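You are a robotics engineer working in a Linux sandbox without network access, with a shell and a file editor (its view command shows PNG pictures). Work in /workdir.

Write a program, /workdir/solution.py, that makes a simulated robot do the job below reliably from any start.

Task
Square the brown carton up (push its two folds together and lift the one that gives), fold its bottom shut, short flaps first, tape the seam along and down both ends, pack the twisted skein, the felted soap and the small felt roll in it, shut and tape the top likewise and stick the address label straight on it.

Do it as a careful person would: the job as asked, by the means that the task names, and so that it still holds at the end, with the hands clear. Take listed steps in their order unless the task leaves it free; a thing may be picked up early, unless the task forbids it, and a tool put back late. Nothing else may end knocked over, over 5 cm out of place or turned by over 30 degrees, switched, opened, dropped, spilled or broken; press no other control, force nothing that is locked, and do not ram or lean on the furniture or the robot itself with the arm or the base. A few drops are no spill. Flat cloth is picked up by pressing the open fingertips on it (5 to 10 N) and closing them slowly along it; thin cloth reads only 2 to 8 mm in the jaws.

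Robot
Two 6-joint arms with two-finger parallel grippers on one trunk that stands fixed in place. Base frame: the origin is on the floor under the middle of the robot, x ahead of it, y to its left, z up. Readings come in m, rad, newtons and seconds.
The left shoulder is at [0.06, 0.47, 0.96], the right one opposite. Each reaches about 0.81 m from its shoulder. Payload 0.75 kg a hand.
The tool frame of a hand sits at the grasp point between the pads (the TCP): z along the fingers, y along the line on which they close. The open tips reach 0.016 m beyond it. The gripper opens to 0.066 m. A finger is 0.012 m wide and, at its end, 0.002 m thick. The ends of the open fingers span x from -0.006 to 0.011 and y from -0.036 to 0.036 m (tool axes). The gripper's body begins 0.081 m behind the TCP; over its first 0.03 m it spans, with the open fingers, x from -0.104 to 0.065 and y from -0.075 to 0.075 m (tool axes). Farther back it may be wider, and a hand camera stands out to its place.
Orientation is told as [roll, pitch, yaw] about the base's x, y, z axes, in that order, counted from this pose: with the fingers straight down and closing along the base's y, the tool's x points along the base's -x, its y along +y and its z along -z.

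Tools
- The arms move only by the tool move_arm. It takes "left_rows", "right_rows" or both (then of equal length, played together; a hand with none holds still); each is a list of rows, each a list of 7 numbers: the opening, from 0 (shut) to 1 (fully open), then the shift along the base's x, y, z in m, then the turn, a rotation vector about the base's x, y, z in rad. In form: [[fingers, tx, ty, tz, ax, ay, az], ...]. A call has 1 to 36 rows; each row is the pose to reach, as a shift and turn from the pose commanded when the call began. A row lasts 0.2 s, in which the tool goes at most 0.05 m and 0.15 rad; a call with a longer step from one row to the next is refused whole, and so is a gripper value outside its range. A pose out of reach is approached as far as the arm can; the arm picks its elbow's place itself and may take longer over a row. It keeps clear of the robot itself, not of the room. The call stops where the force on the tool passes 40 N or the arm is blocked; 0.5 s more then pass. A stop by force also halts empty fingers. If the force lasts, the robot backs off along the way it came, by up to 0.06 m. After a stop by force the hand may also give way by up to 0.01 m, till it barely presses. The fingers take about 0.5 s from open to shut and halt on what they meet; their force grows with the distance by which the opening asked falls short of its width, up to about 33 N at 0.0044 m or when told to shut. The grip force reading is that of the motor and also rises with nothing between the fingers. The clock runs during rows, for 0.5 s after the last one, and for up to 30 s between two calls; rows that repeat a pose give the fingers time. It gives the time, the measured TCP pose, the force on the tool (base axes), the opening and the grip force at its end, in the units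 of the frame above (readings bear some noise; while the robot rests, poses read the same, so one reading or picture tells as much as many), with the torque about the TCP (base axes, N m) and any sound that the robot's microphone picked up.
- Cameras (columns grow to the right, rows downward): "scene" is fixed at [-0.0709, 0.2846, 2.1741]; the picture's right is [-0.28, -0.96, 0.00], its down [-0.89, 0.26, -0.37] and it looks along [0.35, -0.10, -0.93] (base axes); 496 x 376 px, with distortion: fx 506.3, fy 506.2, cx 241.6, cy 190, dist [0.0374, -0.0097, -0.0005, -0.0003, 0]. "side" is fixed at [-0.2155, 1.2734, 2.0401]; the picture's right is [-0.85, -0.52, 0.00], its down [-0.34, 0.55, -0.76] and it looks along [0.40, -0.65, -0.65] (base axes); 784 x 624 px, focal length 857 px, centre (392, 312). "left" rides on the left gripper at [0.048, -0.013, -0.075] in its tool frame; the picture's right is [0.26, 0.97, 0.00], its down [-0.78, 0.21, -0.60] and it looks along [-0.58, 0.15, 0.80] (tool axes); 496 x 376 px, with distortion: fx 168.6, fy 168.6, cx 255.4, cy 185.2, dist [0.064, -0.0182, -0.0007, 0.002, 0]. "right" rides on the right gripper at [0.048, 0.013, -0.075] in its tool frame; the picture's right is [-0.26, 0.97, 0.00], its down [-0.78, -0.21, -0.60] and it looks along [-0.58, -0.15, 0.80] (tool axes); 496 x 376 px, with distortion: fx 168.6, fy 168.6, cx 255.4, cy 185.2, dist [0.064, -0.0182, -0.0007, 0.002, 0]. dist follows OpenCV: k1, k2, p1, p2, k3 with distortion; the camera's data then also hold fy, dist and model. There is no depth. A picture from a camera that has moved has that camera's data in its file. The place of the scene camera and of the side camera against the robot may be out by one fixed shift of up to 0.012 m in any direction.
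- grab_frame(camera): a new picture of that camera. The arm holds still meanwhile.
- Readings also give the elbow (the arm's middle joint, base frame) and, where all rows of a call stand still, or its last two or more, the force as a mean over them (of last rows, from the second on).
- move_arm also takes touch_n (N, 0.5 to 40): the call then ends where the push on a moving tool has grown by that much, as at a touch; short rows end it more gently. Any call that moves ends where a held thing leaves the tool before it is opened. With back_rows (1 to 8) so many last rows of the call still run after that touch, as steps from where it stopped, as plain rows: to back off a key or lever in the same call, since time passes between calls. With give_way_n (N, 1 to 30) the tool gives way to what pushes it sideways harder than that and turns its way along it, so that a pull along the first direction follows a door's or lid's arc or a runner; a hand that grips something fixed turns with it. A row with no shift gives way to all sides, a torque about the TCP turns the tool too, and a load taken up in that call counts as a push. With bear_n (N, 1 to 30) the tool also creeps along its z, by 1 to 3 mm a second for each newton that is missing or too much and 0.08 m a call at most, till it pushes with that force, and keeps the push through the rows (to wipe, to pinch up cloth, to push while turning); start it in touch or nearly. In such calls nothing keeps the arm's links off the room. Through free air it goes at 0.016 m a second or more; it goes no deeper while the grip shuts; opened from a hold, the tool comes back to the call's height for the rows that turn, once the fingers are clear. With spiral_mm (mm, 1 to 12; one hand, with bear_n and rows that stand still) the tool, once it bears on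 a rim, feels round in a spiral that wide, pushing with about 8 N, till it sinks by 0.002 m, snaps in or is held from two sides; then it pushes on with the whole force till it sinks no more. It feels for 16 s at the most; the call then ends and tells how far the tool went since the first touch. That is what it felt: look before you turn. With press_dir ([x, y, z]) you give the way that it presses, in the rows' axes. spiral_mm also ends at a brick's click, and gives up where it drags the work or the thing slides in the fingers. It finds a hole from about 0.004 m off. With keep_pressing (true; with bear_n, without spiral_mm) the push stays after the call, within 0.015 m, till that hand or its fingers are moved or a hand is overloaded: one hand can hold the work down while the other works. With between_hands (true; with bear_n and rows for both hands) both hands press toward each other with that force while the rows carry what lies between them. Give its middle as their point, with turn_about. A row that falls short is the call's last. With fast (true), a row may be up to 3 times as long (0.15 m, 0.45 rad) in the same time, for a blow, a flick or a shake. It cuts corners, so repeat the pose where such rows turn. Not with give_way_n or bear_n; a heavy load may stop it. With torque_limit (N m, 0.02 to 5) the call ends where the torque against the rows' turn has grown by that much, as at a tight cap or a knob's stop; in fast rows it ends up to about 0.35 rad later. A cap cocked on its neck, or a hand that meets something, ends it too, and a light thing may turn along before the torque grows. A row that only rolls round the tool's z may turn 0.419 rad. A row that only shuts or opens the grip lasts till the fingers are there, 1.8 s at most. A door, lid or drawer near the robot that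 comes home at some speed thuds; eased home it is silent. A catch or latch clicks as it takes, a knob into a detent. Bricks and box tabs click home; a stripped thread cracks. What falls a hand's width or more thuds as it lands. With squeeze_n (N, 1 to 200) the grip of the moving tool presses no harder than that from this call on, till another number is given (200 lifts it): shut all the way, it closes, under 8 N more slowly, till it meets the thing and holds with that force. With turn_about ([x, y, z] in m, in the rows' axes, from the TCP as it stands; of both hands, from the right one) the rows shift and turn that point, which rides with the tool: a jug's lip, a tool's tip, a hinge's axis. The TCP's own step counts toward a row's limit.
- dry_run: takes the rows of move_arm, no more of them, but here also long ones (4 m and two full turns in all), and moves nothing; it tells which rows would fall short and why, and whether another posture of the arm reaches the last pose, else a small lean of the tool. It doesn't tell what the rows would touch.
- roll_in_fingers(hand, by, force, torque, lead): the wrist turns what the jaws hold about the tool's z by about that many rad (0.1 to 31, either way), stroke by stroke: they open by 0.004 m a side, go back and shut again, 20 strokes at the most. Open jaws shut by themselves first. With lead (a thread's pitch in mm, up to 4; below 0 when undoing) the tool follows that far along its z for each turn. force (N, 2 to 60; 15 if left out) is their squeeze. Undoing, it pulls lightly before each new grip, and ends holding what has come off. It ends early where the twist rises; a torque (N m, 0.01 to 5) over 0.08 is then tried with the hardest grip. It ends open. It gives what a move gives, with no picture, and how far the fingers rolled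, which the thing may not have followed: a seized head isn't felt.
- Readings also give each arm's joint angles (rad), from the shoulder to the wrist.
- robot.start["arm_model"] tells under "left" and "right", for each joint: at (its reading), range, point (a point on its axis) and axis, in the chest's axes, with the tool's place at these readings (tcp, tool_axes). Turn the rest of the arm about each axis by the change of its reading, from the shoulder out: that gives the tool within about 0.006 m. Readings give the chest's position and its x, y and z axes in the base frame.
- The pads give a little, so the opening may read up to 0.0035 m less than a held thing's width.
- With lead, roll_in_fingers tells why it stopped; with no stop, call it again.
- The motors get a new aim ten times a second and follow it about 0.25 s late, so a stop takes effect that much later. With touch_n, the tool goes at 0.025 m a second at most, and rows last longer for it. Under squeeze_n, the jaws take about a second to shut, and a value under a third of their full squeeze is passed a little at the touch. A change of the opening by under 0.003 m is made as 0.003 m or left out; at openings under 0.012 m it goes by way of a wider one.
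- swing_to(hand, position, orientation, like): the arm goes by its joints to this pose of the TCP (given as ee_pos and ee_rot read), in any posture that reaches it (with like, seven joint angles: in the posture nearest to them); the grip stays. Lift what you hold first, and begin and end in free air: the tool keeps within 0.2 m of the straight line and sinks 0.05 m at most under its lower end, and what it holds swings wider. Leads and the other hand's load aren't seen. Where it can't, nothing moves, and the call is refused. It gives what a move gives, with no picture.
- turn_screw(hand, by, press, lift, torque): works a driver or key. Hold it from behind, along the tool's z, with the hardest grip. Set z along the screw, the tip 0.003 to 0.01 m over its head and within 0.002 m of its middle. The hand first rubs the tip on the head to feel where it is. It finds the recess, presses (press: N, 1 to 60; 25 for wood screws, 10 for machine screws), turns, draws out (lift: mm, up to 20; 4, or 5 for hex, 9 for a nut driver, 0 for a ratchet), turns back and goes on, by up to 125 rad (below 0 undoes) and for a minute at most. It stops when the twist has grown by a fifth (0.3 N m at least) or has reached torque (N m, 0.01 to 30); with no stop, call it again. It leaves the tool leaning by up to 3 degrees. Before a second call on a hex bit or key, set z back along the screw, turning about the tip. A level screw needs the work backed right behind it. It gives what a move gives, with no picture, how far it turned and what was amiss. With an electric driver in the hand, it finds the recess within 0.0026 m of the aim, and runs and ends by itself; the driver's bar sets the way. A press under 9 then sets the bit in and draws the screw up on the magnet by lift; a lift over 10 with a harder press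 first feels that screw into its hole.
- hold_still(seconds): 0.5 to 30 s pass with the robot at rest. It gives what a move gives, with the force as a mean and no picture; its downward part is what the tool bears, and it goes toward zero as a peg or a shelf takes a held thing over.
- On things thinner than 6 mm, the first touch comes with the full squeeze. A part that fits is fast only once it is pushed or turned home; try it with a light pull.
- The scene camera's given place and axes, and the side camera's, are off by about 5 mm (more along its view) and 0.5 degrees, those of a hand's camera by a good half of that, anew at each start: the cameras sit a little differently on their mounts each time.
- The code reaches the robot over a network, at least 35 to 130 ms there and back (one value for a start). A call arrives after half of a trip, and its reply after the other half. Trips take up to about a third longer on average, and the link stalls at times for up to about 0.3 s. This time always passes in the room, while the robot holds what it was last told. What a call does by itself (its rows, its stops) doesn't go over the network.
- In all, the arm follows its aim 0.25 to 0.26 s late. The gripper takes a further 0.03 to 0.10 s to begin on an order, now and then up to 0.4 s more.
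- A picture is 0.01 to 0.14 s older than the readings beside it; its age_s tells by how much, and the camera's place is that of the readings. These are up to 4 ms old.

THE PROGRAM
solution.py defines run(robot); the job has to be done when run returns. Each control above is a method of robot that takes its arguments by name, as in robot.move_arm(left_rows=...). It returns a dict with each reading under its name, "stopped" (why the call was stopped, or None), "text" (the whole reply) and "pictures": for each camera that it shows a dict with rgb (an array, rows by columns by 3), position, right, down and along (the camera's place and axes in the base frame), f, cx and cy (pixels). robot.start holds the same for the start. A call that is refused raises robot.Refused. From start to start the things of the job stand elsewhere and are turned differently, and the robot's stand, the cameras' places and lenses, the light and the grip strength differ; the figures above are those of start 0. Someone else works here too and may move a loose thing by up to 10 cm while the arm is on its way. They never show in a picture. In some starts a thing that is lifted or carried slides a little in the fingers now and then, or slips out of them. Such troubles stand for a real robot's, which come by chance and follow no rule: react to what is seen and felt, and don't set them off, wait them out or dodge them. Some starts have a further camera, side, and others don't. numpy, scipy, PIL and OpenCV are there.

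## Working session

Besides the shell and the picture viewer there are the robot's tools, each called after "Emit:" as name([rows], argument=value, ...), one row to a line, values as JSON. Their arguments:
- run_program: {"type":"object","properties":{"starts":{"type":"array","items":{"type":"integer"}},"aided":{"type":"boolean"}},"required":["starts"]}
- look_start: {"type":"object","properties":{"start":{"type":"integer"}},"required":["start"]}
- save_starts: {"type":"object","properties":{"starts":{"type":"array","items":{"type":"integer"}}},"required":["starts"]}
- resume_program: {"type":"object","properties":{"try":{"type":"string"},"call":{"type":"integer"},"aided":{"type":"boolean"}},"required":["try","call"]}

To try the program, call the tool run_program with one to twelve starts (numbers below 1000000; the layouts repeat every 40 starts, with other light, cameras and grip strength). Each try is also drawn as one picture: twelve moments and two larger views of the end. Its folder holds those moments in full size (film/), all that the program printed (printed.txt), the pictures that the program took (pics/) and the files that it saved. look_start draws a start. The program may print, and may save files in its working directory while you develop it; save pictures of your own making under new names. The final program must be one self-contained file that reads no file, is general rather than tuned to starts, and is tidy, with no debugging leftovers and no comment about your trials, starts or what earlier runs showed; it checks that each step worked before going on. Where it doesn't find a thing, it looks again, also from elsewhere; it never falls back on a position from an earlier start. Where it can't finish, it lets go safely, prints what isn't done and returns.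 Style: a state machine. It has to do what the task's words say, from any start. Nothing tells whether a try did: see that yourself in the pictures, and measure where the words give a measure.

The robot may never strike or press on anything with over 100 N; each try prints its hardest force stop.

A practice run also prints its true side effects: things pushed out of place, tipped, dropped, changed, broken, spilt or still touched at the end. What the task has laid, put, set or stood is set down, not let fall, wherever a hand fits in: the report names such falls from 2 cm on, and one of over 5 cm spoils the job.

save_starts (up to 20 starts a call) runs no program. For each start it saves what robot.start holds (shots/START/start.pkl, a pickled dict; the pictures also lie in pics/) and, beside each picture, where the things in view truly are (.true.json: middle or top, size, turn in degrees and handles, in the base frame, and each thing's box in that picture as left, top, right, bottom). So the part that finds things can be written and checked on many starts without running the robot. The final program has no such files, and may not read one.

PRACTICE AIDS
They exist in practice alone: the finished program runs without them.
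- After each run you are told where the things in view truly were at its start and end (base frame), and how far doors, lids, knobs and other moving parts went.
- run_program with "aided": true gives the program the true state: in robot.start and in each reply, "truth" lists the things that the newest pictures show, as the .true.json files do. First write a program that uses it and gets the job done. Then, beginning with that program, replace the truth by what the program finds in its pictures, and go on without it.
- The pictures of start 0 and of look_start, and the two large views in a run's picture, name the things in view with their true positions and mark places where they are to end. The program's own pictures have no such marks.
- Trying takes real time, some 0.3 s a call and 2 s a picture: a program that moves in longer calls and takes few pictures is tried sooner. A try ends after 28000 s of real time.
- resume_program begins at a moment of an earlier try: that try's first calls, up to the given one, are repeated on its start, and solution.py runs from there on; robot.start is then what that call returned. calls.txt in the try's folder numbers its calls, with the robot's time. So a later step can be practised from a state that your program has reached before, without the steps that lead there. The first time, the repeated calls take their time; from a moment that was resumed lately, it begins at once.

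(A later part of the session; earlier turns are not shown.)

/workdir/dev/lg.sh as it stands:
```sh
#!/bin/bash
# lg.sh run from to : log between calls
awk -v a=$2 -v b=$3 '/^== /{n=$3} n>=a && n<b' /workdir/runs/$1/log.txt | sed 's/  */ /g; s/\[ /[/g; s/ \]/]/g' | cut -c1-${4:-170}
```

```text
truly, parts that move: brown carton back bottom flap turns from 90 (shut) to 0 (open) degrees: 0 at the start, -1.2 to 90.4 on the way, 90 at the end; brown carton left top flap turns from 90 (shut) to 0 (open) degrees: 0 at the start, -3.2 to 155.9 on the way, 90 at the end; brown carton left wall turns from 90 (shut) to 0 (open) degrees: 2 at the start, 2 to 135 on the way, 88.5 at the end; brown carton front bottom flap turns from 90 (shut) to 0 (open) degrees: 0 at the start, -4.1 to 90.8 on the way, 90 at the end; brown carton back wall turns from 90 (shut) to 0 (open) degrees: 178 at the start, 45 to 178 on the way, 91.5 at the end; brown carton left bottom flap turns from 90 (shut) to 0 (open) degrees: 0 at the start, -1.8 to 107.6 on the way, 89.7 at the end; brown carton front top flap turns from 90 (shut) to 0 (open) degrees: 0 at the start, -36.4 to 90.4 on the way, 90.3 at the end; brown carton back top flap turns from 90 (shut) to 0 (open) degrees: 0 at the start, -38.9 to 90.4 on the way, 90.3 at the end
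survey@0 make_room@31 slide@31 inspect_lying@37 make_room@41 square@41 inspect_lying@62 stand_up@66 short@80 crease_far@99 near@112 right@135 left@141 take_gun@148 right_gun@156 tape@162 put_gun@203 check_tape@208 tip_over@216 set_upright@230 spread@244 pick@256 stow@266 pick@278 stow@291 pick@304 stow@314 pick@326 gather@332 short@344 crease_far@369 near@382 right@405 left@411 take_gun@418 right_gun@429 tape@434 put_gun@475 check_tape@480 take_label@491 stick_label@503 press_label@523 -> done

start 151: the program ran to its end; ended at 911 s after 550 calls; force stops 0; side effects: none; picture: runs/157_start151/film.png
truly, at the start (base frame, m): brown carton middle [0.501, 0.022, 0.742], turned -105.0 degrees; twisted skein middle [0.59, 0.404, 0.758], turned 76.0 degrees; brown carton inside top [0.458, 0.034, 0.813], turned -105.0 degrees; felted soap middle [0.539, 0.253, 0.756], turned 11.0 degrees; small felt roll middle [0.401, 0.349, 0.759], turned -88.0 degrees; address label middle [0.63, -0.465, 0.815], turned -110.0 degrees; brown carton back bottom flap middle [0.382, -0.09, 0.751], turned to 0.0 degrees (shut 90.0, open 0.0); brown carton back wall middle [0.465, -0.113, 0.751], turned to 178.0 degrees (shut 90.0, open 0.0); brown carton front bottom flap middle [0.418, 0.045, 0.742], turned to 0.0 degrees (shut 90.0, open 0.0); brown carton left bottom flap middle [0.431, 0.078, 0.748], turned to 0.0 degrees (shut 90.0, open 0.0); brown carton back top flap middle [0.548, -0.136, 0.751], turned to 0.0 degrees (shut 90.0, open 0.0); leaflet middle [0.722, 0.301, 0.887], turned -92.0 degrees; brown carton left wall middle [0.511, 0.056, 0.748], turned to 2.0 degrees (shut 90.0, open 0.0); brown carton front top flap middle [0.585, 0.0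, 0.742], turned to 0.0 degrees (shut 90.0, open 0.0); brown carton left top flap middle [0.59, 0.034, 0.748], turned to 0.0 degrees (shut 90.0, open 0.0); teal tape gun middle [0.589, -0.26, 0.769], turned 4.0 degrees
truly, at the end (base frame, m): brown carton middle [0.384, -0.075, 0.792], turned 150.0 degrees; twisted skein middle [0.372, -0.038, 0.766], turned 153.0 degrees; brown carton inside top [0.42, -0.013, 0.748], turned 150.0 degrees; felted soap middle [0.417, 0.026, 0.762], turned 146.0 degrees; small felt roll middle [0.383, -0.002, 0.786], turned -27.0 degrees; address label middle [0.407, -0.03, 0.845], turned -121.0 degrees; brown carton front top flap middle [0.402, -0.044, 0.843], turned to 90.3 degrees (shut 90.0, open 0.0); brown carton right top flap middle [0.357, 0.025, 0.839], turned to 90.0 degrees (shut 90.0, open 0.0); brown carton back top flap middle [0.435, 0.021, 0.843], turned to 90.3 degrees (shut 90.0, open 0.0); brown carton left top flap middle [0.48, -0.048, 0.839], turned to 90.0 degrees (shut 90.0, open 0.0); brown carton right wall middle [0.326, 0.042, 0.792], turned to 88.3 degrees (shut 90.0, open 0.0); brown carton back wall middle [0.453, 0.052, 0.792], turned to 91.7 degrees (shut 90.0, open 0.0); brown carton left wall middle [0.511, -0.065, 0.792], turned to 88.3 degrees (shut 90.0, open 0.0); brown carton front bottom flap middle [0.402, -0.044, 0.742], turned to 90.0 degrees (shut 90.0, open 0.0); brown carton back bottom flap middle [0.435, 0.021, 0.742], turned to 90.0 degrees (shut 90.0, open 0.0); brown carton left bottom flap middle [0.48, -0.048, 0.745], turned to 89.7 degrees (shut 90.0, open 0.0)
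truly, parts that move: brown carton back bottom flap turns from 90 (shut) to 0 (open) degrees: 0 at the start, -1.5 to 90.4 on the way, 90 at the end; brown carton back wall turns from 90 (shut) to 0 (open) degrees: 178 at the start, 45 to 178 on the way, 91.7 at the end; brown carton front bottom flap turns from 90 (shut) to 0 (open) degrees: 0 at the start, -5.5 to 90.7 on the way, 90 at the end; brown carton left bottom flap turns from 90 (shut) to 0 (open) degrees: 0 at the start, -2.2 to 101.2 on the way, 89.7 at the end; brown carton back top flap turns from 90 (shut) to 0 (open) degrees: 0 at the start, -33 to 90.3 on the way, 90.3 at the end; brown carton left wall turns from 90 (shut) to 0 (open) degrees: 2 at the start, 2 to 135 on the way, 88.3 at the end; brown carton front top flap turns from 90 (shut) to 0 (open) degrees: 0 at the start, -38.3 to 90.4 on the way, 90.3 at the end; brown carton left top flap turns from 90 (shut) to 0 (open) degrees: 0 at the start, -4.1 to 159.6 on the way, 90 at the end
  FIT 246 on  0.408 0.048 1 sh0 q0.86 -0,9,1@3/-0 -0,6,-0@5/2 ? -0,6,1@2/0
survey@0 make_room@31 clear@31 make_room@46 slide@46 inspect_lying@53 make_room@57 square@57 inspect_lying@76 stand_up@80 short@94 crease_far@119 near@133 right@156 left@162 take_gun@169 right_gun@177 tape@182 put_gun@219 check_tape@224 tip_over@232 set_upright@246 spread@260 pick@272 stow@285 pick@297 stow@308 pick@322 stow@332 pick@344 gather@350 short@362 crease_far@387 near@399 right@422 left@428 take_gun@435 right_gun@443 tape@449 put_gun@488 check_tape@493 take_label@504 stick_label@517 press_label@537 -> done

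start 152: the program ran to its end; ended at 921 s after 572 calls; force stops 0; side effects: none; picture: runs/157_start152/film.png
truly, at the start (base frame, m): twisted skein middle [0.351, 0.413, 0.758], turned 79.0 degrees; brown carton inside top [0.42, 0.11, 0.813], turned -90.0 degrees; felted soap middle [0.461, 0.316, 0.756], turned -11.0 degrees; small felt roll middle [0.465, 0.459, 0.759], turned -75.0 degrees; address label middle [0.495, -0.41, 0.815], turned -90.0 degrees; brown carton back bottom flap middle [0.379, -0.03, 0.751], turned to 0.0 degrees (shut 90.0, open 0.0); brown carton back wall middle [0.465, -0.03, 0.751], turned to 178.0 degrees (shut 90.0, open 0.0); brown carton front bottom flap middle [0.379, 0.11, 0.742], turned to 0.0 degrees (shut 90.0, open 0.0); brown carton left bottom flap middle [0.383, 0.145, 0.748], turned to 0.0 degrees (shut 90.0, open 0.0); brown carton back top flap middle [0.551, -0.03, 0.751], turned to 0.0 degrees (shut 90.0, open 0.0); brown carton left wall middle [0.465, 0.145, 0.748], turned to 2.0 degrees (shut 90.0, open 0.0); teal tape gun middle [0.489, -0.243, 0.769], turned 6.0 degrees; leaflet middle [0.684, 0.32, 0.887], turned -90.0 degrees; brown carton left top flap middle [0.547, 0.145, 0.748], turned to 0.0 degrees (shut 90.0, open 0.0); brown carton front top flap middle [0.551, 0.11, 0.742], turned to 0.0 degrees (shut 90.0, open 0.0)
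truly, at the end (base frame, m): brown carton middle [0.359, -0.053, 0.792], turned 152.0 degrees; twisted skein middle [0.347, -0.017, 0.766], turned 156.0 degrees; brown carton inside top [0.393, 0.011, 0.748], turned 152.0 degrees; felted soap middle [0.388, 0.05, 0.762], turned 150.0 degrees; small felt roll middle [0.357, 0.019, 0.786], turned -25.0 degrees; address label middle [0.372, -0.005, 0.845], turned -117.0 degrees; brown carton front top flap middle [0.376, -0.021, 0.843], turned to 90.3 degrees (shut 90.0, open 0.0); brown carton right top flap middle [0.328, 0.047, 0.839], turned to 89.9 degrees (shut 90.0, open 0.0); brown carton back top flap middle [0.404, 0.046, 0.843], turned to 90.3 degrees (shut 90.0, open 0.0); brown carton left top flap middle [0.452, -0.022, 0.839], turned to 90.0 degrees (shut 90.0, open 0.0); brown carton right wall middle [0.295, 0.062, 0.792], turned to 87.2 degrees (shut 90.0, open 0.0); brown carton back wall middle [0.42, 0.078, 0.792], turned to 92.8 degrees (shut 90.0, open 0.0); brown carton left wall middle [0.485, -0.037, 0.792], turned to 87.2 degrees (shut 90.0, open 0.0); brown carton front bottom flap middle [0.376, -0.021, 0.742], turned to 90.0 degrees (shut 90.0, open 0.0); teal tape gun middle [0.492, -0.258, 0.769], turned 4.0 degrees; brown carton back bottom flap middle [0.404, 0.046, 0.742], turned to 90.0 degrees (shut 90.0, open 0.0)
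truly, parts that move: brown carton back bottom flap turns from 90 (shut) to 0 (open) degrees: 0 at the start, 0 to 90.3 on the way, 90 at the end; brown carton back wall turns from 90 (shut) to 0 (open) degrees: 178 at the start, 45 to 178 on the way, 92.8 at the end; brown carton front bottom flap turns from 90 (shut) to 0 (open) degrees: 0 at the start, -4.8 to 90.5 on the way, 90 at the end; brown carton left bottom flap turns from 90 (shut) to 0 (open) degrees: 0 at the start, -2.2 to 104.3 on the way, 89.7 at the end; brown carton back top flap turns from 90 (shut) to 0 (open) degrees: 0 at the start, -34.4 to 90.3 on the way, 90.3 at the end; brown carton left wall turns from 90 (shut) to 0 (open) degrees: 2 at the start, 2 to 135 on the way, 87.2 at the end; brown carton left top flap turns from 90 (shut) to 0 (open) degrees: 0 at the start, -2.5 to 161.1 on the way, 90 at the end; brown carton front top flap turns from 90 (shut) to 0 (open) degrees: 0 at the start, -35.9 to 90.4 on the way, 90.3 at the end
survey@0 make_room@31 slide@31 inspect_lying@37 make_room@41 clear@41 make_room@55 square@55 inspect_lying@71 make_room@75 slide@75 inspect_lying@81 make_room@85 square@85 inspect_lying@104 stand_up@108 short@122 crease_far@141 near@155 right@178 left@184 take_gun@191 right_gun@199 tape@202 put_gun@243 check_tape@248 tip_over@256 set_upright@270 spread@284 pick@296 stow@306 pick@318 stow@330 pick@344 stow@354 pick@365 gather@371 short@383 crease_far@408 near@422 right@445 left@451 take_gun@458 right_gun@466 tape@470 put_gun@509 check_tape@514 take_label@525 stick_label@538 press_label@559 -> done

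start 153: the program ran to its end; ended at 1127 s after 674 calls; force stops 0; side effects: none; picture: runs/157_start153/film.png
truly, at the start (base frame, m): brown carton middle [0.393, -0.018, 0.742], turned -67.0 degrees; twisted skein middle [0.303, 0.208, 0.758], turned -90.0 degrees; brown carton inside top [0.352, -0.035, 0.813], turned -67.0 degrees; felted soap middle [0.377, 0.339, 0.756], turned -104.0 degrees; small felt roll middle [0.436, 0.226, 0.759], turned -167.0 degrees; address label middle [0.371, -0.537, 0.815], turned -56.0 degrees; brown carton back bottom flap middle [0.367, -0.181, 0.751], turned to 0.0 degrees (shut 90.0, open 0.0); brown carton front bottom flap middle [0.313, -0.051, 0.742], turned to 0.0 degrees (shut 90.0, open 0.0); brown carton left wall middle [0.38, 0.014, 0.748], turned to 2.0 degrees (shut 90.0, open 0.0); brown carton left bottom flap middle [0.303, -0.018, 0.748], turned to 0.0 degrees (shut 90.0, open 0.0); brown carton back wall middle [0.447, -0.148, 0.751], turned to 178.0 degrees (shut 90.0, open 0.0); brown carton left top flap middle [0.456, 0.046, 0.748], turned to 0.0 degrees (shut 90.0, open 0.0); brown carton front top flap middle [0.473, 0.015, 0.742], turned to 0.0 degrees (shut 90.0, open 0.0); leaflet middle [0.616, 0.226, 0.887], turned -86.0 degrees; brown carton back top flap middle [0.526, -0.114, 0.751], turned to 0.0 degrees (shut 90.0, open 0.0); teal tape gun middle [0.446, -0.336, 0.769], turned 7.0 degrees
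truly, at the end (base frame, m): brown carton middle [0.362, -0.047, 0.792], turned 155.0 degrees; twisted skein middle [0.348, -0.016, 0.766], turned 155.0 degrees; brown carton inside top [0.392, 0.018, 0.748], turned 155.0 degrees; felted soap middle [0.388, 0.055, 0.762], turned -29.0 degrees; small felt roll middle [0.357, 0.023, 0.783], turned -25.0 degrees; address label middle [0.382, -0.001, 0.845], turned -115.0 degrees; brown carton front top flap middle [0.377, -0.014, 0.843], turned to 90.3 degrees (shut 90.0, open 0.0); brown carton right top flap middle [0.326, 0.049, 0.839], turned to 90.0 degrees (shut 90.0, open 0.0); brown carton back top flap middle [0.405, 0.052, 0.843], turned to 90.3 degrees (shut 90.0, open 0.0); brown carton left top flap middle [0.456, -0.011, 0.839], turned to 90.0 degrees (shut 90.0, open 0.0); brown carton back wall middle [0.42, 0.085, 0.792], turned to 90.9 degrees (shut 90.0, open 0.0); brown carton right wall middle [0.294, 0.063, 0.792], turned to 89.1 degrees (shut 90.0, open 0.0); brown carton left wall middle [0.488, -0.025, 0.792], turned to 89.1 degrees (shut 90.0, open 0.0); leaflet middle [0.617, 0.226, 0.887], turned -86.0 degrees; brown carton front bottom flap middle [0.377, -0.014, 0.742], turned to 90.0 degrees (shut 90.0, open 0.0); brown carton back bottom flap middle [0.405, 0.052, 0.742], turned to 90.0 degrees (shut 90.0, open 0.0)
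truly, parts that move: brown carton back bottom flap turns from 90 (shut) to 0 (open) degrees: 0 at the start, -0.9 to 90.3 on the way, 90 at the end; brown carton front bottom flap turns from 90 (shut) to 0 (open) degrees: 0 at the start, -4.8 to 90.5 on the way, 90 at the end; brown carton left wall turns from 90 (shut) to 0 (open) degrees: 2 at the start, 2 to 135 on the way, 89.1 at the end; brown carton left bottom flap turns from 90 (shut) to 0 (open) degrees: 0 at the start, -2 to 105.5 on the way, 89.7 at the end; brown carton back wall turns from 90 (shut) to 0 (open) degrees: 178 at the start, 45 to 178 on the way, 90.9 at the end; brown carton left top flap turns from 90 (shut) to 0 (open) degrees: 0 at the start, -0.2 to 154.8 on the way, 90 at the end; brown carton front top flap turns from 90 (shut) to 0 (open) degrees: 0 at the start, -36.6 to 90.4 on the way, 90.3 at the end; brown carton back top flap turns from 90 (shut) to 0 (open) degrees: 0 at the start, -36.2 to 90.3 on the way, 90.3 at the end
  STOP 179 in row 11 (right hand): the held thing left the tool; the commanded pose is now th
take_gun: stopped in row 11 (right hand): the held thing left the tool; the commanded pose is now the measured one
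  STOP 504 in row 11 (right hand): the held thing left the tool; the commanded pose is now th
take_gun: stopped in row 11 (right hand): the held thing left the tool; the commanded pose is now the measured one
survey@0 make_room@31 clear@31 make_room@43 clear@43 make_room@55 slide@55 inspect_lying@62 make_room@66 square@66 inspect_lying@85 stand_up@89 short@103 crease_far@122 near@135 right@158 left@164 take_gun@171 recover@179 drag_gun@184 recover@197 inspect@204 right@208 left@214 take_gun@221 right_gun@229 tape@234 put_gun@273 check_tape@278 tip_over@286 set_upright@300 spread@314 pick@326 stow@336 pick@348 stow@358 pick@371 stow@389 pick@402 gather@408 short@420 crease_far@445 near@457 right@480 left@486 take_gun@493 recover@504 drag_gun@510 recover@527 inspect@534 right@538 left@544 take_gun@551 right_gun@559 tape@564 put_gun@606 check_tape@611 take_label@623 stick_label@637 press_label@661 -> done

start 154: the program ran to its end; ended at 944 s after 526 calls; force stops 0; side effects: none; picture: runs/157_start154/film.png
truly, at the start (base frame, m): twisted skein middle [0.441, 0.476, 0.758], turned -12.0 degrees; brown carton inside top [0.416, 0.181, 0.813], turned -91.0 degrees; felted soap middle [0.5, 0.35, 0.756], turned -96.0 degrees; small felt roll middle [0.578, 0.442, 0.759], turned -83.0 degrees; address label middle [0.545, -0.41, 0.815], turned -90.0 degrees; brown carton left bottom flap middle [0.379, 0.217, 0.748], turned to 0.0 degrees (shut 90.0, open 0.0); brown carton back bottom flap middle [0.37, 0.042, 0.751], turned to 0.0 degrees (shut 90.0, open 0.0); brown carton front bottom flap middle [0.374, 0.182, 0.742], turned to 0.0 degrees (shut 90.0, open 0.0); brown carton right bottom flap middle [0.373, 0.007, 0.744],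 turned to -0.0 degrees (shut 90.0, open 0.0); brown carton left wall middle [0.461, 0.215, 0.748], turned to 2.0 degrees (shut 90.0, open 0.0); brown carton back wall middle [0.457, 0.04, 0.751], turned to 178.0 degrees (shut 90.0, open 0.0); brown carton right wall middle [0.456, 0.005, 0.744], turned to 2.0 degrees (shut 90.0, open 0.0); brown carton left top flap middle [0.544, 0.213, 0.748], turned to 0.0 degrees (shut 90.0, open 0.0); brown carton front top flap middle [0.547, 0.178, 0.742], turned to 0.0 degrees (shut 90.0, open 0.0); brown carton right top flap middle [0.538, 0.003, 0.744], turned to -0.0 degrees (shut 90.0, open 0.0); brown carton back top flap middle [0.543, 0.038, 0.751], turned to 0.0 degrees (shut 90.0, open 0.0)
truly, at the end (base frame, m): brown carton middle [0.382, -0.067, 0.792], turned 149.0 degrees; twisted skein middle [0.371, -0.03, 0.766], turned -31.0 degrees; brown carton inside top [0.419, -0.006, 0.748], turned 149.0 degrees; felted soap middle [0.411, 0.035, 0.762], turned -31.0 degrees; small felt roll middle [0.382, 0.006, 0.789], turned -29.0 degrees; address label middle [0.397, -0.019, 0.845], turned -123.0 degrees; brown carton front top flap middle [0.4, -0.037, 0.843], turned to 90.3 degrees (shut 90.0, open 0.0); brown carton right top flap middle [0.356, 0.034, 0.839], turned to 90.0 degrees (shut 90.0, open 0.0); brown carton back top flap middle [0.432, 0.028, 0.843], turned to 90.3 degrees (shut 90.0, open 0.0); brown carton left top flap middle [0.477, -0.042, 0.839], turned to 90.0 degrees (shut 90.0, open 0.0); brown carton right wall middle [0.325, 0.051, 0.792], turned to 87.6 degrees (shut 90.0, open 0.0); brown carton back wall middle [0.451, 0.059, 0.792], turned to 92.4 degrees (shut 90.0, open 0.0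); brown carton left wall middle [0.508, -0.059, 0.792], turned to 87.6 degrees (shut 90.0, open 0.0); brown carton right bottom flap middle [0.356, 0.034, 0.745], turned to 89.7 degrees (shut 90.0, open 0.0); brown carton front bottom flap middle [0.4, -0.037, 0.742], turned to 90.0 degrees (shut 90.0, open 0.0); teal tape gun middle [0.539, -0.252, 0.769], turned 6.0 degrees
truly, parts that move: brown carton left bottom flap turns from 90 (shut) to 0 (open) degrees: 0 at the start, -2.2 to 106.2 on the way, 89.7 at the end; brown carton back bottom flap turns from 90 (shut) to 0 (open) degrees: 0 at the start, 0 to 90.4 on the way, 90 at the end; brown carton front bottom flap turns from 90 (shut) to 0 (open) degrees: 0 at the start, -4.1 to 90.5 on the way, 90 at the end; brown carton right bottom flap turns from 90 (shut) to 0 (open) degrees: -0 at the start, -0 to 172 on the way, 89.7 at the end; brown carton left wall turns from 90 (shut) to 0 (open) degrees: 2 at the start, 2 to 135 on the way, 87.6 at the end; brown carton back wall turns from 90 (shut) to 0 (open) degrees: 178 at the start, 45 to 178 on the way, 92.4 at the end; brown carton right wall turns from 90 (shut) to 0 (open) degrees: 2 at the start, 2 to 135 on the way, 87.6 at the end; brown carton left top flap turns from 90 (shut) to 0 (open) degrees: 0 at the start, -2.7 to 161 on the way, 90 at the end
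survey@0 make_room@31 slide@31 inspect_lying@37 make_room@41 square@41 inspect_lying@60 stand_up@64 short@78 crease_far@97 near@110 right@133 left@139 take_gun@146 right_gun@154 tape@160 put_gun@199 check_tape@204 tip_over@212 set_upright@226 spread@240 pick@252 stow@263 pick@275 stow@288 pick@301 stow@311 pick@321 gather@327 short@339 crease_far@364 near@378 right@401 left@407 take_gun@414 right_gun@422 tape@427 put_gun@468 check_tape@473 take_label@484 stick_label@494 press_label@513 -> done

start 155: the program ran to its end; ended at 929 s after 554 calls; force stops 0; side effects: none; picture: runs/157_start155/film.png
truly, at the start (base frame, m): brown carton middle [0.415, 0.16, 0.742], turned -90.0 degrees; twisted skein middle [0.315, 0.43, 0.758], turned -86.0 degrees; brown carton inside top [0.37, 0.16, 0.813], turned -90.0 degrees; felted soap middle [0.4, 0.4, 0.756], turned -96.0 degrees; small felt roll middle [0.514, 0.35, 0.759], turned 106.0 degrees; address label middle [0.445, -0.36, 0.815], turned -90.0 degrees; brown carton back bottom flap middle [0.329, 0.02, 0.751], turned to 0.0 degrees (shut 90.0, open 0.0); brown carton back wall middle [0.415, 0.02, 0.751], turned to 178.0 degrees (shut 90.0, open 0.0); brown carton front bottom flap middle [0.329, 0.16, 0.742], turned to 0.0 degrees (shut 90.0, open 0.0); brown carton left bottom flap middle [0.333, 0.195, 0.748], turned to 0.0 degrees (shut 90.0, open 0.0); brown carton left wall middle [0.415, 0.195, 0.748], turned to 2.0 degrees (shut 90.0, open 0.0); leaflet middle [0.634, 0.37, 0.887], turned -90.0 degrees; brown carton back top flap middle [0.501, 0.02, 0.751], turned to 0.0 degrees (shut 90.0, open 0.0); teal tape gun middle [0.439, -0.194, 0.769], turned 6.0 degrees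; brown carton left top flap middle [0.497, 0.195, 0.748], turned to 0.0 degrees (shut 90.0, open 0.0); brown carton front top flap middle [0.501, 0.16, 0.742], turned to 0.0 degrees (shut 90.0, open 0.0)
truly, at the end (base frame, m): brown carton middle [0.356, -0.052, 0.792], turned 153.0 degrees; twisted skein middle [0.342, -0.021, 0.766], turned -28.0 degrees; brown carton inside top [0.389, 0.012, 0.748], turned 153.0 degrees; felted soap middle [0.382, 0.056, 0.762], turned -30.0 degrees; small felt roll middle [0.353, 0.019, 0.766], turned 150.0 degrees; address label middle [0.375, -0.006, 0.846], turned -118.0 degrees; brown carton front top flap middle [0.372, -0.02, 0.843], turned to 90.3 degrees (shut 90.0, open 0.0); brown carton right top flap middle [0.323, 0.048, 0.839], turned to 90.0 degrees (shut 90.0, open 0.0); brown carton back top flap middle [0.399, 0.047, 0.843], turned to 90.3 degrees (shut 90.0, open 0.0); brown carton left top flap middle [0.448, -0.021, 0.837], turned to 93.2 degrees (shut 90.0, open 0.0); brown carton back wall middle [0.416, 0.079, 0.792], turned to 92.8 degrees (shut 90.0, open 0.0); brown carton right wall middle [0.291, 0.063, 0.792], turned to 87.2 degrees (shut 90.0, open 0.0); teal tape gun middle [0.439, -0.203, 0.769], turned 7.0 degrees; brown carton left wall middle [0.481, -0.036, 0.792], turned to 87.2 degrees (shut 90.0, open 0.0); brown carton front bottom flap middle [0.372, -0.02, 0.742], turned to 90.0 degrees (shut 90.0, open 0.0); brown carton back bottom flap middle [0.399, 0.047, 0.742], turned to 90.0 degrees (shut 90.0, open 0.0)
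truly, parts that move: brown carton back bottom flap turns from 90 (shut) to 0 (open) degrees: 0 at the start, -0.1 to 90.4 on the way, 90 at the end; brown carton back wall turns from 90 (shut) to 0 (open) degrees: 178 at the start, 45 to 178 on the way, 92.8 at the end; brown carton front bottom flap turns from 90 (shut) to 0 (open) degrees: 0 at the start, -4.6 to 90.8 on the way, 90 at the end; brown carton left bottom flap turns from 90 (shut) to 0 (open) degrees: 0 at the start, -2 to 106.9 on the way, 89.7 at the end; brown carton left wall turns from 90 (shut) to 0 (open) degrees: 2 at the start, 2 to 135 on the way, 87.2 at the end; brown carton back top flap turns from 90 (shut) to 0 (open) degrees: 0 at the start, -35.8 to 90.4 on the way, 90.3 at the end; brown carton left top flap turns from 90 (shut) to 0 (open) degrees: 0 at the start, -2.7 to 162.8 on the way, 93.2 at the end; brown carton front top flap turns from 90 (shut) to 0 (open) degrees: 0 at the start, -36 to 90.4 on the way, 90.3 at the end
survey@0 make_room@31 slide@31 inspect_lying@37 make_room@41 square@41 inspect_lying@60 make_room@64 square@64 inspect_lying@83 stand_up@87 short@101 crease_far@120 near@134 right@157 left@163 take_gun@170 right_gun@178 tape@183 put_gun@224 check_tape@229 tip_over@237 set_upright@251 spread@265 pick@277 stow@289 pick@301 stow@312 pick@325 stow@337 pick@349 gather@355 short@367 crease_far@392 near@406 right@429 left@435 take_gun@442 right_gun@450 tape@455 put_gun@495 check_tape@500 take_label@512 stick_label@523 press_label@541 -> done
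```

```bash
cd /workdir && dev/lg.sh 157_start149 442 472 190 | grep -v "^ FIT" | head -48; echo; dev/lg.sh 157_start149 557 564 190 | grep -v "^ FIT" | head -14
```

```text
== fold_left 442
 [443 752s fold_left:1807] l [0.37 0.101 0.879] e[1 0 -2] r0 F[0 -1 -4] w0.0658
 [444 756s fold_left:1808] l [0.314 0.044 0.844] e[-5 -2 -1] r1 F[-5 2 25] w0.0546
 [445 759s fold_left:1809] r [0.309 -0.077 0.904] e[1 0 2] r0 F[4 5 -2] w0.0658
 [446 762s travel:552] r [0.34 -0.157 1.033] e[-1 0 0] r1 F[1 0 -4] w0.0658
 fit 449 upright 0.387 0.012 -28 sh2 q0.74 3,-2,-0@89/90 4,-2,-0@93/90 3,-1,-0@89/90 2,-1,-0@-0/90 1s
 fit 449 upright 0.388 0.012 -29 sh2 q0.77 3,-2,-0@80/90 3,-2,-0@93/90 3,-1,-0@90/90 3,-2,-0@0/90 1s
 fit 449 upright 0.388 0.012 -28 sh2 q0.77 3,-2,-0@82/90 4,-2,-0@93/90 3,-1,-0@89/90 2,-2,-0@0/90 1s
 tips [-80. -7. -1.]
 TROUBLE the long flaps have not gone down as they should
== recover 449
 [450 768s jaws:421] r [0.34 -0.156 1.034] e[-1 0 1] r0 F[-1 1 -4] w0.0658
 [451 769s let_go:1609] r [0.338 -0.172 1.09] e[1 0 0] r0 F[1 0 -4] w0.0658
 [452 770s free_hands:1259] r [0.315 -0.194 1.091] e[1 1 2] r0 F[4 3 3] w0.0658
 [453 773s jaws:421] l [0.316 0.044 0.844] e[-4 -2 -1] r0 F[-4 4 8] w0.0655
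 [454 774s let_go:1609] l [0.302 0.056 0.896] e[0 0 -2] r0 F[1 -3 -4] w0.0661
 [455 777s free_hands:1259] l [0.281 0.087 1.021] e[-2 -1 2] r0 F[0 1 -3] w0.0661
== inspect 455
 [456 781s travel:552] l [0.343 0.179 1.035] e[1 -2 2] r0 F[0 0 -4] w0.0661 r [0.343 -0.155 1.033] e[1 3 0] r0 F[1 1 2] w0.0658
 fit 459 upright 0.387 0.012 -28 sh2 q0.93 2,-1,-0@90/88 2,-0,-0@54/53 2,-0,-0@91/88 2,-0,-0@55/53 1s
== fold_right 459
 choose right [12.0, 45.0, 90.0] [0.8 0. 2.3 1.3 0.3 -0.1] 0.53
 [460 787s travel:552] r [0.299 -0.112 0.894] e[0 -1 0] r0 F[0 0 2] w0.0658
 [461 788s fold_right:1782] r [0.307 -0.093 0.874] e[-2 -1 -1] r0 F[-3 -4 2] w0.0658
 [462 791s fold_right:1783] r [0.343 -0.025 0.817] e[-2 -2 -6] r1 F[-1 1 10] w0.0661 l [0.342 0.18 1.036] e[0 -1 2] r0 F[2 -2 0] w0.0661
 fit 465 upright 0.386 0.012 -28 sh2 q0.86 2,-1,-0@91/90 2,-0,-0@53/53 2,-0,-0@83/90 2,-1,-0@88/90 0s
 tips [-118. 128. 191.] [-21. -53. -28.]
== fold_left 465
 [466 796s travel:552] l [0.321 0.051 0.92] e[-2 0 -1] r0 F[1 -1 3] w0.0661
 [467 799s fold_left:1808] l [0.312 0.044 0.843] e[-8 -1 -1] r1 F[-9 7 30] w0.0546
 [468 802s fold_left:1809] r [0.315 -0.079 0.898] e[0 0 1] r0 F[4 5 -3] w0.0658
 [469 806s travel:552] r [0.343 -0.157 1.035] e[2 0 1] r0 F[0 1 -3] w0.0658
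 fit 472 upright 0.388 0.011 -28 sh2 q0.72 3,-1,-0@89/90 4,-2,-0@93/90 3,-1,-0@87/90 3,-2,-0@0/90 1s
 fit 472 upright 0.388 0.011 -28 sh2 q0.76 3,-2,-0@81/90 4,-2,-0@93/90 4,-0,-0@88/90 3,-1,-0@1/90 1s
 fit 472 upright 0.388 0.011 -28 sh2 q0.73 3,-1,-0@89/90 4,-2,-0@93/90 3,-1,-0@87/90 3,-2,-0@0/90 1s
 tips [-83. -7. -1.]
 TROUBLE the long flaps have not gone down as they should

== fold_left 557
 [558 961s travel:552] l [0.326 0.051 0.92] e[-2 -1 -1] r1 F[0 0 3] w0.0655
 [559 964s fold_left:1808] l [0.314 0.044 0.843] e[-10 -2 -1] r1 F[-8 6 28] w0.0542
 [560 966s fold_left:1809] r [0.31 -0.077 0.9] e[-1 0 -1] r0 F[4 4 -2] w0.0658
 [561 970s travel:552] r [0.345 -0.156 1.03] e[1 2 -3] r0 F[1 0 -4] w0.0658
 fit 564 upright 0.391 0.011 -29 sh2 q0.76 3,-2,-0@87/90 4,-2,-0@93/90 3,-1,-0@93/90 3,-1,-0@0/90 1s
 fit 564 upright 0.392 0.011 -29 sh1 q0.79 4,-1,-0@90/90 4,-1,-0@90/90 3,-1,-0@90/90 4,-0,-0@90/90 1s
 fit 564 upright 0.391 0.011 -29 sh1 q0.75 2,-2,-0@87/90 4,-2,-0@93/90 3,-0,-0@93/90 2,-1,-0@0/90 1s
 tips [-84. -9. -1.]
```

```bash
cd /workdir && grep -n "^def \|^class \|    def " dev/src/b_eyes.py | tr '\n' ' ' | cut -c1-2500; echo; sed -n '/    def edges/,/    def tape_shown/p' dev/src/b_eyes.py; sed -n '/^def find_carton/,/^def gun_seat/p' dev/src/b_eyes.py
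```

```text
18:class View: 21:    def __init__(self, picture, camera, arm=None, gain=1.0): 36:    def place(self, mount): 47:    def project(self, points): 58:    def bearings(self, pixels): 63:    def on_plane(self, pixels, z): 68:    def at(image, pixels, outside=0): 75:    def clear(self, pixels): 78:    def mask(self, colour): 91:    def shows(self, colour, points): 96:    def sees(self, points, panels): 108:    def across(self, points, tangents): 114:    def edges(self, shape, window): 133:    def gaps(self, points, planes): 138:    def response(self, spread): 152:    def match(self, response, points, tangents): 159:def soften(residuals, scale): 164:def outline(lines, panels=()): 170:def moved(shape, t, R): 175:def placed(shape, x, y, yaw): 179:def search(shape, views, guess, span, turn_span, step): 200:def refine(shape_of, start, spread, views, windows=(0.007, 0.004, 0.003, 0.002), play=0.0): 207:    def split(y): 211:    def gaps(y): 224:def stencil(part, yaw, cell, size): 235:def period(name): 240:def spot(name, views, guess, span, base=TABLE): 264:def label_offset(view, place): 276:def flat_carton(): 287:def find_flat(views, guess, span, turn_span): 299:class Carton: 306:    def __init__(self, pose, x, y, yaw, shear=0.0): 310:    def at(self, place): 317:    def middle(self): 321:    def top(self): 325:    def yaw(self): 329:    def flaps(self): 333:    def creases(shear): 339:    def crease(self, flap): 344:    def on_flap(self, flap, angle, radius, off=0.0): 349:    def pinched(self, flap, angle, along, tilt, roll, radius=0.05): 355:    def shape(self, numbers, flaps=FLAPS, walls=True): 372:    def looks(self, numbers): 376:    def blocks(self): 380:    def flap_angle(self, numbers, flap, views): 401:    def fit(self, views, span, flaps=()): 416:    def tape_shown(self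, views): 421:        def contrast(view, point, normal): 431:def find_carton(cartons, views, flaps, widest): 444:def gun_seat(tilt, twist=0.0, roll=0.0, *slid): 450:def find_held_gun(view, p, R): 452:    def rim(radius, z, angles=range(0, 360, 8)): 455:    def seated(numbers): 473:def matches(views): 491:class Eyes: 494:    def __init__(self, hands): 499:    def look(self, arm=None): 504:    def look_all(self): 507:    def calibrate(self, views): 515:        def apply(y): 524:        def residuals(y, scale, found=None): 552:    def balance(self, views, place): 566:def table_front(views): 

    def edges(self, shape, window):
        """For the shape's points that show an edge within the window: their numbers and the planes that hold the edges."""
        points, tangents, panels = shape
        pixels, normals = self.across(points, tangents)
        which = np.flatnonzero(self.clear(pixels) & self.sees(points, panels))
        if not len(which):
            return which, np.zeros((0, 3)), 0
        pixels, normals = pixels[which], normals[which]
        width = np.clip(window * self.K[0, 0] / np.linalg.norm(points[which] - self.position, axis=1), 1.2, 9.0)[:, None]
        steps = np.arange(-16, 16.1, 0.5)
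        line = (pixels[:, None] + steps[:, None] * normals[:, None]).astype(np.float32)
        profile = cv2.remap(self.log, line[..., 0], line[..., 1], cv2.INTER_LINEAR, borderMode=cv2.BORDER_REPLICATE)
        slope = np.linalg.norm(np.gradient(profile, axis=1), axis=2) * self.clear(line)
        weight = np.minimum(slope, 0.12) * np.exp(-0.5 * (steps / width) ** 2)
        found = weight.max(axis=1) > 0.018
        off = (weight ** 4 @ steps) / ((weight ** 4).sum(axis=1) + 1e-20)
        spot, along = pixels + off[:, None] * normals, normals[:, ::-1] * [1, -1]
        return which[found], units(np.cross(self.bearings(spot), self.bearings(spot + along)))[found], len(which)

    def gaps(self, points, planes):
        """How far points lie off the planes of their edges, in units of the expected error."""
        local = (points - self.position) @ self.axes
        return (local * planes).sum(axis=1) / (0.0008 + 0.3 * np.linalg.norm(local, axis=1) / self.K[0, 0])

    def response(self, spread):
        """For six directions, how much of an edge lies within so many pixels, over what is usual around."""
        if spread in self.responses:
            return self.responses[spread]
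        gx, gy = (cv2.Sobel(self.log, -1, *order, scale=0.125) for order in ((1, 0), (0, 1)))
        slopes = [np.linalg.norm(gx * cos(a) + gy * sin(a), axis=2) for a in range(0, 180, 30)]
        size = 2 * int(spread) + 1
        maps = []
        for k, slope in enumerate(slopes):
            edge = np.clip((slope - slopes[k - 3] - 0.008) / 0.05, 0, 1) * (self.robot == 0)
            edge = cv2.GaussianBlur(cv2.dilate(edge.astype(np.float32), np.ones((size, size))), (0, 0), 0.5 + 0.5 * spread)
            maps.append((edge - cv2.blur(edge, (8 * size + 9,) * 2)) * (self.robot == 0))
        return self.responses.setdefault(spread, np.stack(maps, axis=-1))

    def match(self, response, points, tangents):
        """The response at points on edges."""
        pixels, normals = self.across(points, tangents)
        bins = np.rint(np.arctan2(normals[..., 1], normals[..., 0]) / math.radians(30)).astype(int) % 6
        return np.take_along_axis(self.at(response, pixels), bins[..., None], axis=-1)[..., 0]


def soften(residuals, scale):
    """Residuals whose squares grow only slowly beyond the scale, so that strays count little."""
    return scale * np.sign(residuals) * np.sqrt(np.log1p((residuals / scale) ** 2))


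def outline(lines, panels=()):
    """A shape: points along lines (start, end, number of points), their directions, and the panels that may hide them."""
    points = [a + np.outer((np.arange(n) + 0.5) / n, b - a) for a, b, n in lines]
    return np.vstack(points), np.vstack([np.tile(unit(b - a), (n, 1)) for a, b, n in lines]), list(panels)


def moved(shape, t, R):
    points, tangents, panels = shape
    return points @ R.T + t, tangents @ R.T, [(R @ c + t, R @ a, R @ b) for c, a, b in panels]


def placed(shape, x, y, yaw):
    return moved(shape, vec(x, y, TABLE), rot(Z, yaw))


def search(shape, views, guess, span, turn_span, step):
    """The places (x, y, yaw) on the table around a guess where a shape meets most edges, the best first."""
    offsets = np.arange(-span, span + 1e-6, step)
    shifts = np.array([(dx, dy, 0) for dx in offsets for dy in offsets])
    yaws = guess[2] + np.arange(-turn_span, turn_span + 1e-6, 400 * step)
    scores = np.zeros((len(yaws), len(shifts)))
    for view in views:
        response = view.response(min(4, int(0.6 * step * view.K[0, 0] / norm(view.position - level(guess)))))
        for k, yaw in enumerate(yaws):
            points, tangents, panels = placed(shape, *guess[:2], yaw)
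            seen = np.flatnonzero(view.sees(points, panels))[::2]
            scores[k] += view.match(response, points[seen] + shifts[:, None], tangents[seen]).sum(axis=1)
    peaks = []
    for flat in np.argsort(-scores, axis=None)[:300]:
        k, i = divmod(flat, len(shifts))
        peak = vec(guess[0] + shifts[i, 0], guess[1] + shifts[i, 1], yaws[k])
        if all(norm((peak - other) * vec(1, 1, 0.002)) > 2.5 * step for other in peaks):
            peaks.append(peak)
    return peaks[:3]


def refine(shape_of, start, spread, views, windows=(0.007, 0.004, 0.003, 0.002), play=0.0):
    """Fit the numbers of a shape to the edges in the views, whose cameras may be out of place by some play.

    Also gives the share of its visible points that lie on an edge.
    """
    y, share = np.zeros(len(start) + 3 * len(views) * bool(play)), 0.0

    def split(y):
        shifts = play * y[len(start):].reshape(-1, 3) if play else np.zeros((len(views), 3))
        return start + y[:len(start)] * spread, shifts

    def gaps(y):
        numbers, shifts = split(y)
        points = shape_of(numbers)[0]
        return np.concatenate([view.gaps(points[which] + shift, planes) for view, shift, (which, planes, _) in zip(views, shifts, found)])

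    for window in windows:
        shape = shape_of(split(y)[0])
        found = [view.edges(moved(shape, shift, np.eye(3)), window) for view, shift in zip(views, split(y)[1])]
        y = least_squares(lambda y: np.r_[soften(gaps(y), 1.5), 2 * y], y, max_nfev=5).x
        share = (np.abs(gaps(y)) < 1.5).sum() / (sum(f[2] for f in found) + 20)
    return split(y)[0], share


def stencil(part, yaw, cell, size):
    """Weights on a grid: 1 on the turned part, -1 in a margin round it."""
    _, _, middle, half, radius, band = part
    steps = cell * np.arange(-size, size + 1)
    local = np.abs(np.stack(np.meshgrid(steps, steps, indexing="ij"), axis=-1) @ rot(Z, yaw)[:2, :2] - middle)
    out = local - half + radius
    gap = np.linalg.norm(np.maximum(out, 0), axis=2) + np.minimum(out.max(axis=2), 0) - radius
    weight = np.interp(gap, [-0.004, 0.004, 0.009, 0.013], [1, -1, -1, 0])
    return (weight * (local[..., 0] >= band)).astype(np.float32)


def period(name):
    """The turn after which a thing looks the same again."""
    return 360 if name == "gun" else 180


def spot(name, views, guess, span, base=TABLE):
    """The place (x, y, yaw) of a thing within a span of a guess, by its colours; and how well it shows."""
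    parts = PARTS[name]
    radius = max(norm(np.abs(part[2]) + part[3]) for part in parts) + 0.013
    place, yaws = vec(*guess[:2], 0), np.arange(-0.5, 0.5, 7.5 / period(name)) * period(name)
    for cell, span in ((0.005, span), (0.002, 0.016)):
        size, reach = round(radius / cell), round(span / cell)
        steps = cell * np.arange(-size - reach, size + reach + 1)
        grid = np.stack(np.meshgrid(place[0] + steps, place[1] + steps, [base], indexing="ij"), axis=-1)[:, :, 0]
        scores, whole = 0.0, 0.0
        for part in parts:
            shown = np.array([view.shows(part[0], grid + part[1] * Z) for view in views])
            seen = np.abs(shown).sum(axis=0)
            evidence = ((shown.sum(axis=0) + seen) / (2 * seen + 1e-6) - 0.3 * (seen > 0)).astype(np.float32)
            stencils = [stencil(part, place[2] + yaw, cell, size) for yaw in yaws]
            scores = scores + np.array([cv2.matchTemplate(evidence, s, cv2.TM_CCORR) for s in stencils])
            whole += (stencils[0] * ((stencils[0] > 0) - 0.3)).sum()
        weight = np.maximum(0.0, scores - scores.max() + (1e-6 if cell > 0.002 else 0.04) * whole)
        shifts = steps[size:-size]
        place += [np.sum(weight * axis) / weight.sum() for axis in (shifts[:, None], shifts, yaws[:, None, None])]
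        yaws = np.arange(-15, 15.1, 1.5)
    return place, scores.max() / whole


def label_offset(view, place):
    """How far the label on its dispenser lies off this place as one near view has it, and how well it shows."""
    _, height, _, half, *_ = PARTS["label"][0]
    corners = [vec(a * half[0], b * half[1], height) for a, b in ((1, 1), (1, -1), (-1, -1), (-1, 1))]
    shape = outline([(corners[k - 1], corners[k], 20) for k in range(4)])
    view.robot[:] = 0
    view.log[:] = cv2.GaussianBlur(0.4 * view.mask("white"), (0, 0), 1.2)[..., None]
    off, share = refine(lambda x: moved(shape, level(place) + x[:3], rot(Z, place[2] + x[3])), np.zeros(4), (0.03, 0.03, 0.03, 8),
                        [view], (0.008, 0.005, 0.003, 0.002, 0.002))
    return off[:3], share


def flat_carton():
    """The flat carton about the middle of its lower long wall; x runs from its left fold to its right fold."""
    lines = [(vec(-0.105, -0.05, 0.004), vec(-0.105, 0.05, 0.004), 8), (vec(0.245, -0.05, 0.008), vec(0.245, 0.05, 0.008), 8)]
    for k in (1, -1):
        for (x0, y0), (x1, y1), z, n in (((-0.1, 0.1215), (0.03, 0.1215), 0.002, 10), ((0.04, 0.1215), (0.24, 0.1215), 0.011, 16),
                                         ((-0.1015, 0.055), (-0.1015, 0.115), 0.004, 6), ((0.035, 0.055), (0.035, 0.115), 0.01, 6),
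                                         ((0.2415, 0.055), (0.2415, 0.115), 0.008, 6)):
            lines.append((vec(x0, k * y0, z), vec(x1, k * y1, z), n))
    return outline(lines)


def find_flat(views, guess, span, turn_span):
    """The place of the flat carton, and how well it shows."""
    flat = flat_carton()
    best = sorted(views, key=lambda v: -v.clear(v.project(placed(flat, *guess)[0])).sum())[:5]
    return max((refine(lambda x: placed(flat, *x), peak, (0.02, 0.02, 5), views)
                for peak in search(flat, best, guess, span, turn_span, 0.012)), key=lambda fit: fit[1])


FAR, LEFT, NEAR, RIGHT = range(4)
FLAPS = LEFT, RIGHT, FAR, NEAR


class Carton:
    """The squared carton. Its numbers: x, y, heading of the far end, shear, and the angles of the upper flaps."""

    # How it is turned from standing, how high the middle of its walls lies and how far it reaches below that.
    POSES = {"lying": (rot(X, 90), 0.074, 0.1205), "bottom up": (np.eye(3), 0.1215, 0.1205),
             "on end": (rot(Y, -90), 0.109, 0.052), "upright": (np.eye(3), 0.052, 0.052)}

    def __init__(self, pose, x, y, yaw, shear=0.0):
        self.pose, self.numbers = pose, vec(x, y, yaw, shear, 0, 0, 0, 0)
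        self.attitude, self.lift, self.foot = self.POSES[pose]

    def at(self, place):
        """The same carton in another place."""
        twin = Carton(self.pose, *place)
        twin.numbers[3:] = self.numbers[3:]
        return twin

    @property
    def middle(self):
        return level(self.numbers, TABLE + self.lift)

    @property
    def top(self):
        return self.middle + 0.053 * Z

    @property
    def yaw(self):
        return self.numbers[2]

    @property
    def flaps(self):
        return self.numbers[4:]

    @staticmethod
    def creases(shear):
        """For each flap: the middle of its crease, half the crease's run, and the direction into the carton."""
        end, across = (LONG / 2 + 0.002) * X, (SHORT / 2 + 0.002) * heading(90 + shear)
        return [(k * middle + (HIGH / 2 - lower) * Z, k * run, k * inward) for k in (1, -1)
                for middle, run, inward, lower in ((end, across, -heading(shear), 0.004), (across, end, -Y, 0.0))]

    def crease(self, flap):
        """The middle of a crease, its direction, the direction into the carton and that of the flap when it stands."""
        axes, (middle, run, inward) = rot(Z, self.yaw) @ self.attitude, self.creases(self.numbers[3])[flap]
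        return self.middle + axes @ middle, axes @ unit(run), axes @ inward, axes @ Z

    def on_flap(self, flap, angle, radius, off=0.0):
        """A point so far from the crease and so far off the outer face."""
        middle, _, inward, up = self.crease(flap)
        return middle + (radius * sin(angle) - off * cos(angle)) * inward + (radius * cos(angle) + off * sin(angle)) * up

    def pinched(self, flap, angle, along, tilt, roll, radius=0.05):
        """The pose of a hand with a flap between its fingers; they lean by tilt in its plane."""
        _, run, inward, up = self.crease(flap)
        axes = np.column_stack([run, np.cross(up, run), up]) @ lean(0, tilt, roll)
        return self.on_flap(flap, angle, radius) + along * run, rot(np.cross(up, inward), angle) @ axes

    def shape(self, numbers, flaps=FLAPS, walls=True):
        """The edges of these flaps and of the walls."""
        lines, panels, creases = [], [], self.creases(numbers[3])
        for flap, (middle, run, inward) in enumerate(creases):
            angle, n = numbers[4 + flap], round(norm(run) / 0.008)
            out, half, foot = FLAP * (sin(angle) * inward + cos(angle) * Z), run - BOARD * unit(run), level(middle, -self.foot)
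            panels += [(middle - half, 2 * half, out), (foot - run, 2 * run, middle - foot)]
            if flap in flaps:
                lines += [(middle + out - half, middle + out + half, n)]
                lines += [(middle + k * half + 0.15 * out, middle + k * half + out, 5) for k in (1, -1)]
            if walls:
                corner = foot + run * (-1) ** flap - 0.0012 * (inward + creases[(flap + 1) % 4][2])
                lines += [(foot - run - 0.0017 * inward, foot + run - 0.0017 * inward, n), (middle - half, middle + half, n // 2 + 2),
                          (corner, level(corner, HIGH / 2), round((self.foot + HIGH / 2) / 0.013))]
        lift = self.lift * (cos(numbers[3]) if self.pose == "lying" else 1.0)
        return placed(moved(outline(lines, panels), lift * Z, self.attitude), *numbers[:3])

    def looks(self, numbers):
        """What gives its shape near these numbers: shut, it shows no flaps, for tape may hide the seam."""
        return functools.partial(self.shape, flaps=FLAPS if min(numbers[5], numbers[7]) < 75 else ())

    def blocks(self):
        return [(c + (a + b) / 2, np.column_stack([unit(a), unit(b), unit(np.cross(a, b))]), vec(norm(a), norm(b), BOARD) / 2)
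                for c, a, b in self.shape(self.numbers)[2]]

    def flap_angle(self, numbers, flap, views):
        """The angle at which a flap meets most of the edges that the rest of the carton does not account for."""
        points, tangents, panels = self.shape(numbers, set(FLAPS) - {flap})
        angles = np.arange(-90, 91, 4.0) if flap % 2 else np.arange(-28, 121, 4.0)
        shapes = [self.shape(np.where(np.arange(8) == 4 + flap, angle, numbers), [flap], False) for angle in angles]
        scores = np.zeros(len(angles))
        for view in views:
            away = norm(view.position - self.crease(flap)[0])
            spread, weight = int(np.clip(0.0035 * view.K[0, 0] / away, 1, 4)), np.interp(away, [0.12, 0.22, 1], [0.15, 1, 2])
            dashes = view.project(points[:, None] + tangents[:, None] * vec([-0.012], [0.012]))[view.sees(points, panels)]
            fresh = cv2.polylines(1 - view.robot, np.rint(dashes[dashes.min(axis=(1, 2)) > -900]).astype(np.int32), False, 0, 2 * spread + 2)
            foreign = (1 - view.robot) * (1 - view.mask("card"))
            for k, (edge, along, hiding) in enumerate(shapes):
                gain = (view.match(view.response(spread), edge, along) - 0.25) * view.at(fresh, view.project(edge)) * view.sees(edge, hiding)
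                face = (edge + edge.mean(axis=0)) / 2
                loss = view.at(foreign, view.project(face))[view.sees(face, hiding)].sum()
                scores[k] += weight * (gain[:-10].sum() + gain[-10:].sum() / 2 - 0.25 * loss)
        if flap % 2 and numbers[8 - flap] > 75:
            scores[-1] = max(0.0, scores[-1])
        return angles[np.argmax(scores - np.minimum(0.04 * np.abs(angles - numbers[4 + flap]), 1.5))]

    def fit(self, views, span, flaps=()):
        """Its numbers within a span of its place, with the angles of these flaps sought anew; and how well they show."""
        fits, body = [], moved(self.looks(self.numbers)(np.r_[0, 0, 0, self.numbers[3:]]), -TABLE * Z, np.eye(3))
        shears = self.numbers[3] + (vec(0, -14, 14) if span and self.pose == "bottom up" and min(self.flaps) < 45 else vec(0))
        for peak in search(body, views, self.numbers[:3], span, 8 + 220 * span, 0.006 if span < 0.05 else 0.012) if span else [self.numbers[:3]]:
            numbers = max((refine(self.looks(self.numbers), np.r_[peak, shear, self.flaps], (0.02, 0.02, 8, 15) + (1,) * 4, views, (0.012, 0.008))
                           for shear in shears), key=lambda fit: fit[1])[0]
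            if flaps and (Carton(self.pose, *numbers[:3]).tape_shown(views)[:7] > 0.3).sum() >= 4:
                numbers[4:] = 90
            else:
                for flap in flaps:
                    numbers[4 + flap] = self.flap_angle(numbers, flap, views)
            fits.append(refine(self.looks(numbers), numbers, (0.02, 0.02, 8, 10) + (8,) * 4, views, (0.008, 0.005, 0.003, 0.002), 0.0025))
        return max(fits, key=lambda fit: fit[1])

    def tape_shown(self, views):
def find_carton(cartons, views, flaps, widest):
    """Of the poses that the carton may be in, the one that shows best: its numbers, how well they show, and that pose."""
    fits = []
    for span in (0.0, 0.03, widest):
        fits = [max(fits + [(*carton.fit(views, span, flaps), carton) for carton in cartons], key=lambda fit: fit[1])]
        if fits[0][1] > 0.8:
            break
    return fits[0]


HANDLE, ROLLER, HUB = vec(-0.05, -0.018, 0), vec(0.1415, -0.0505, 0), vec(0.04, 0.0085, 0)


def gun_seat(tilt, twist=0.0, roll=0.0, *slid):
```

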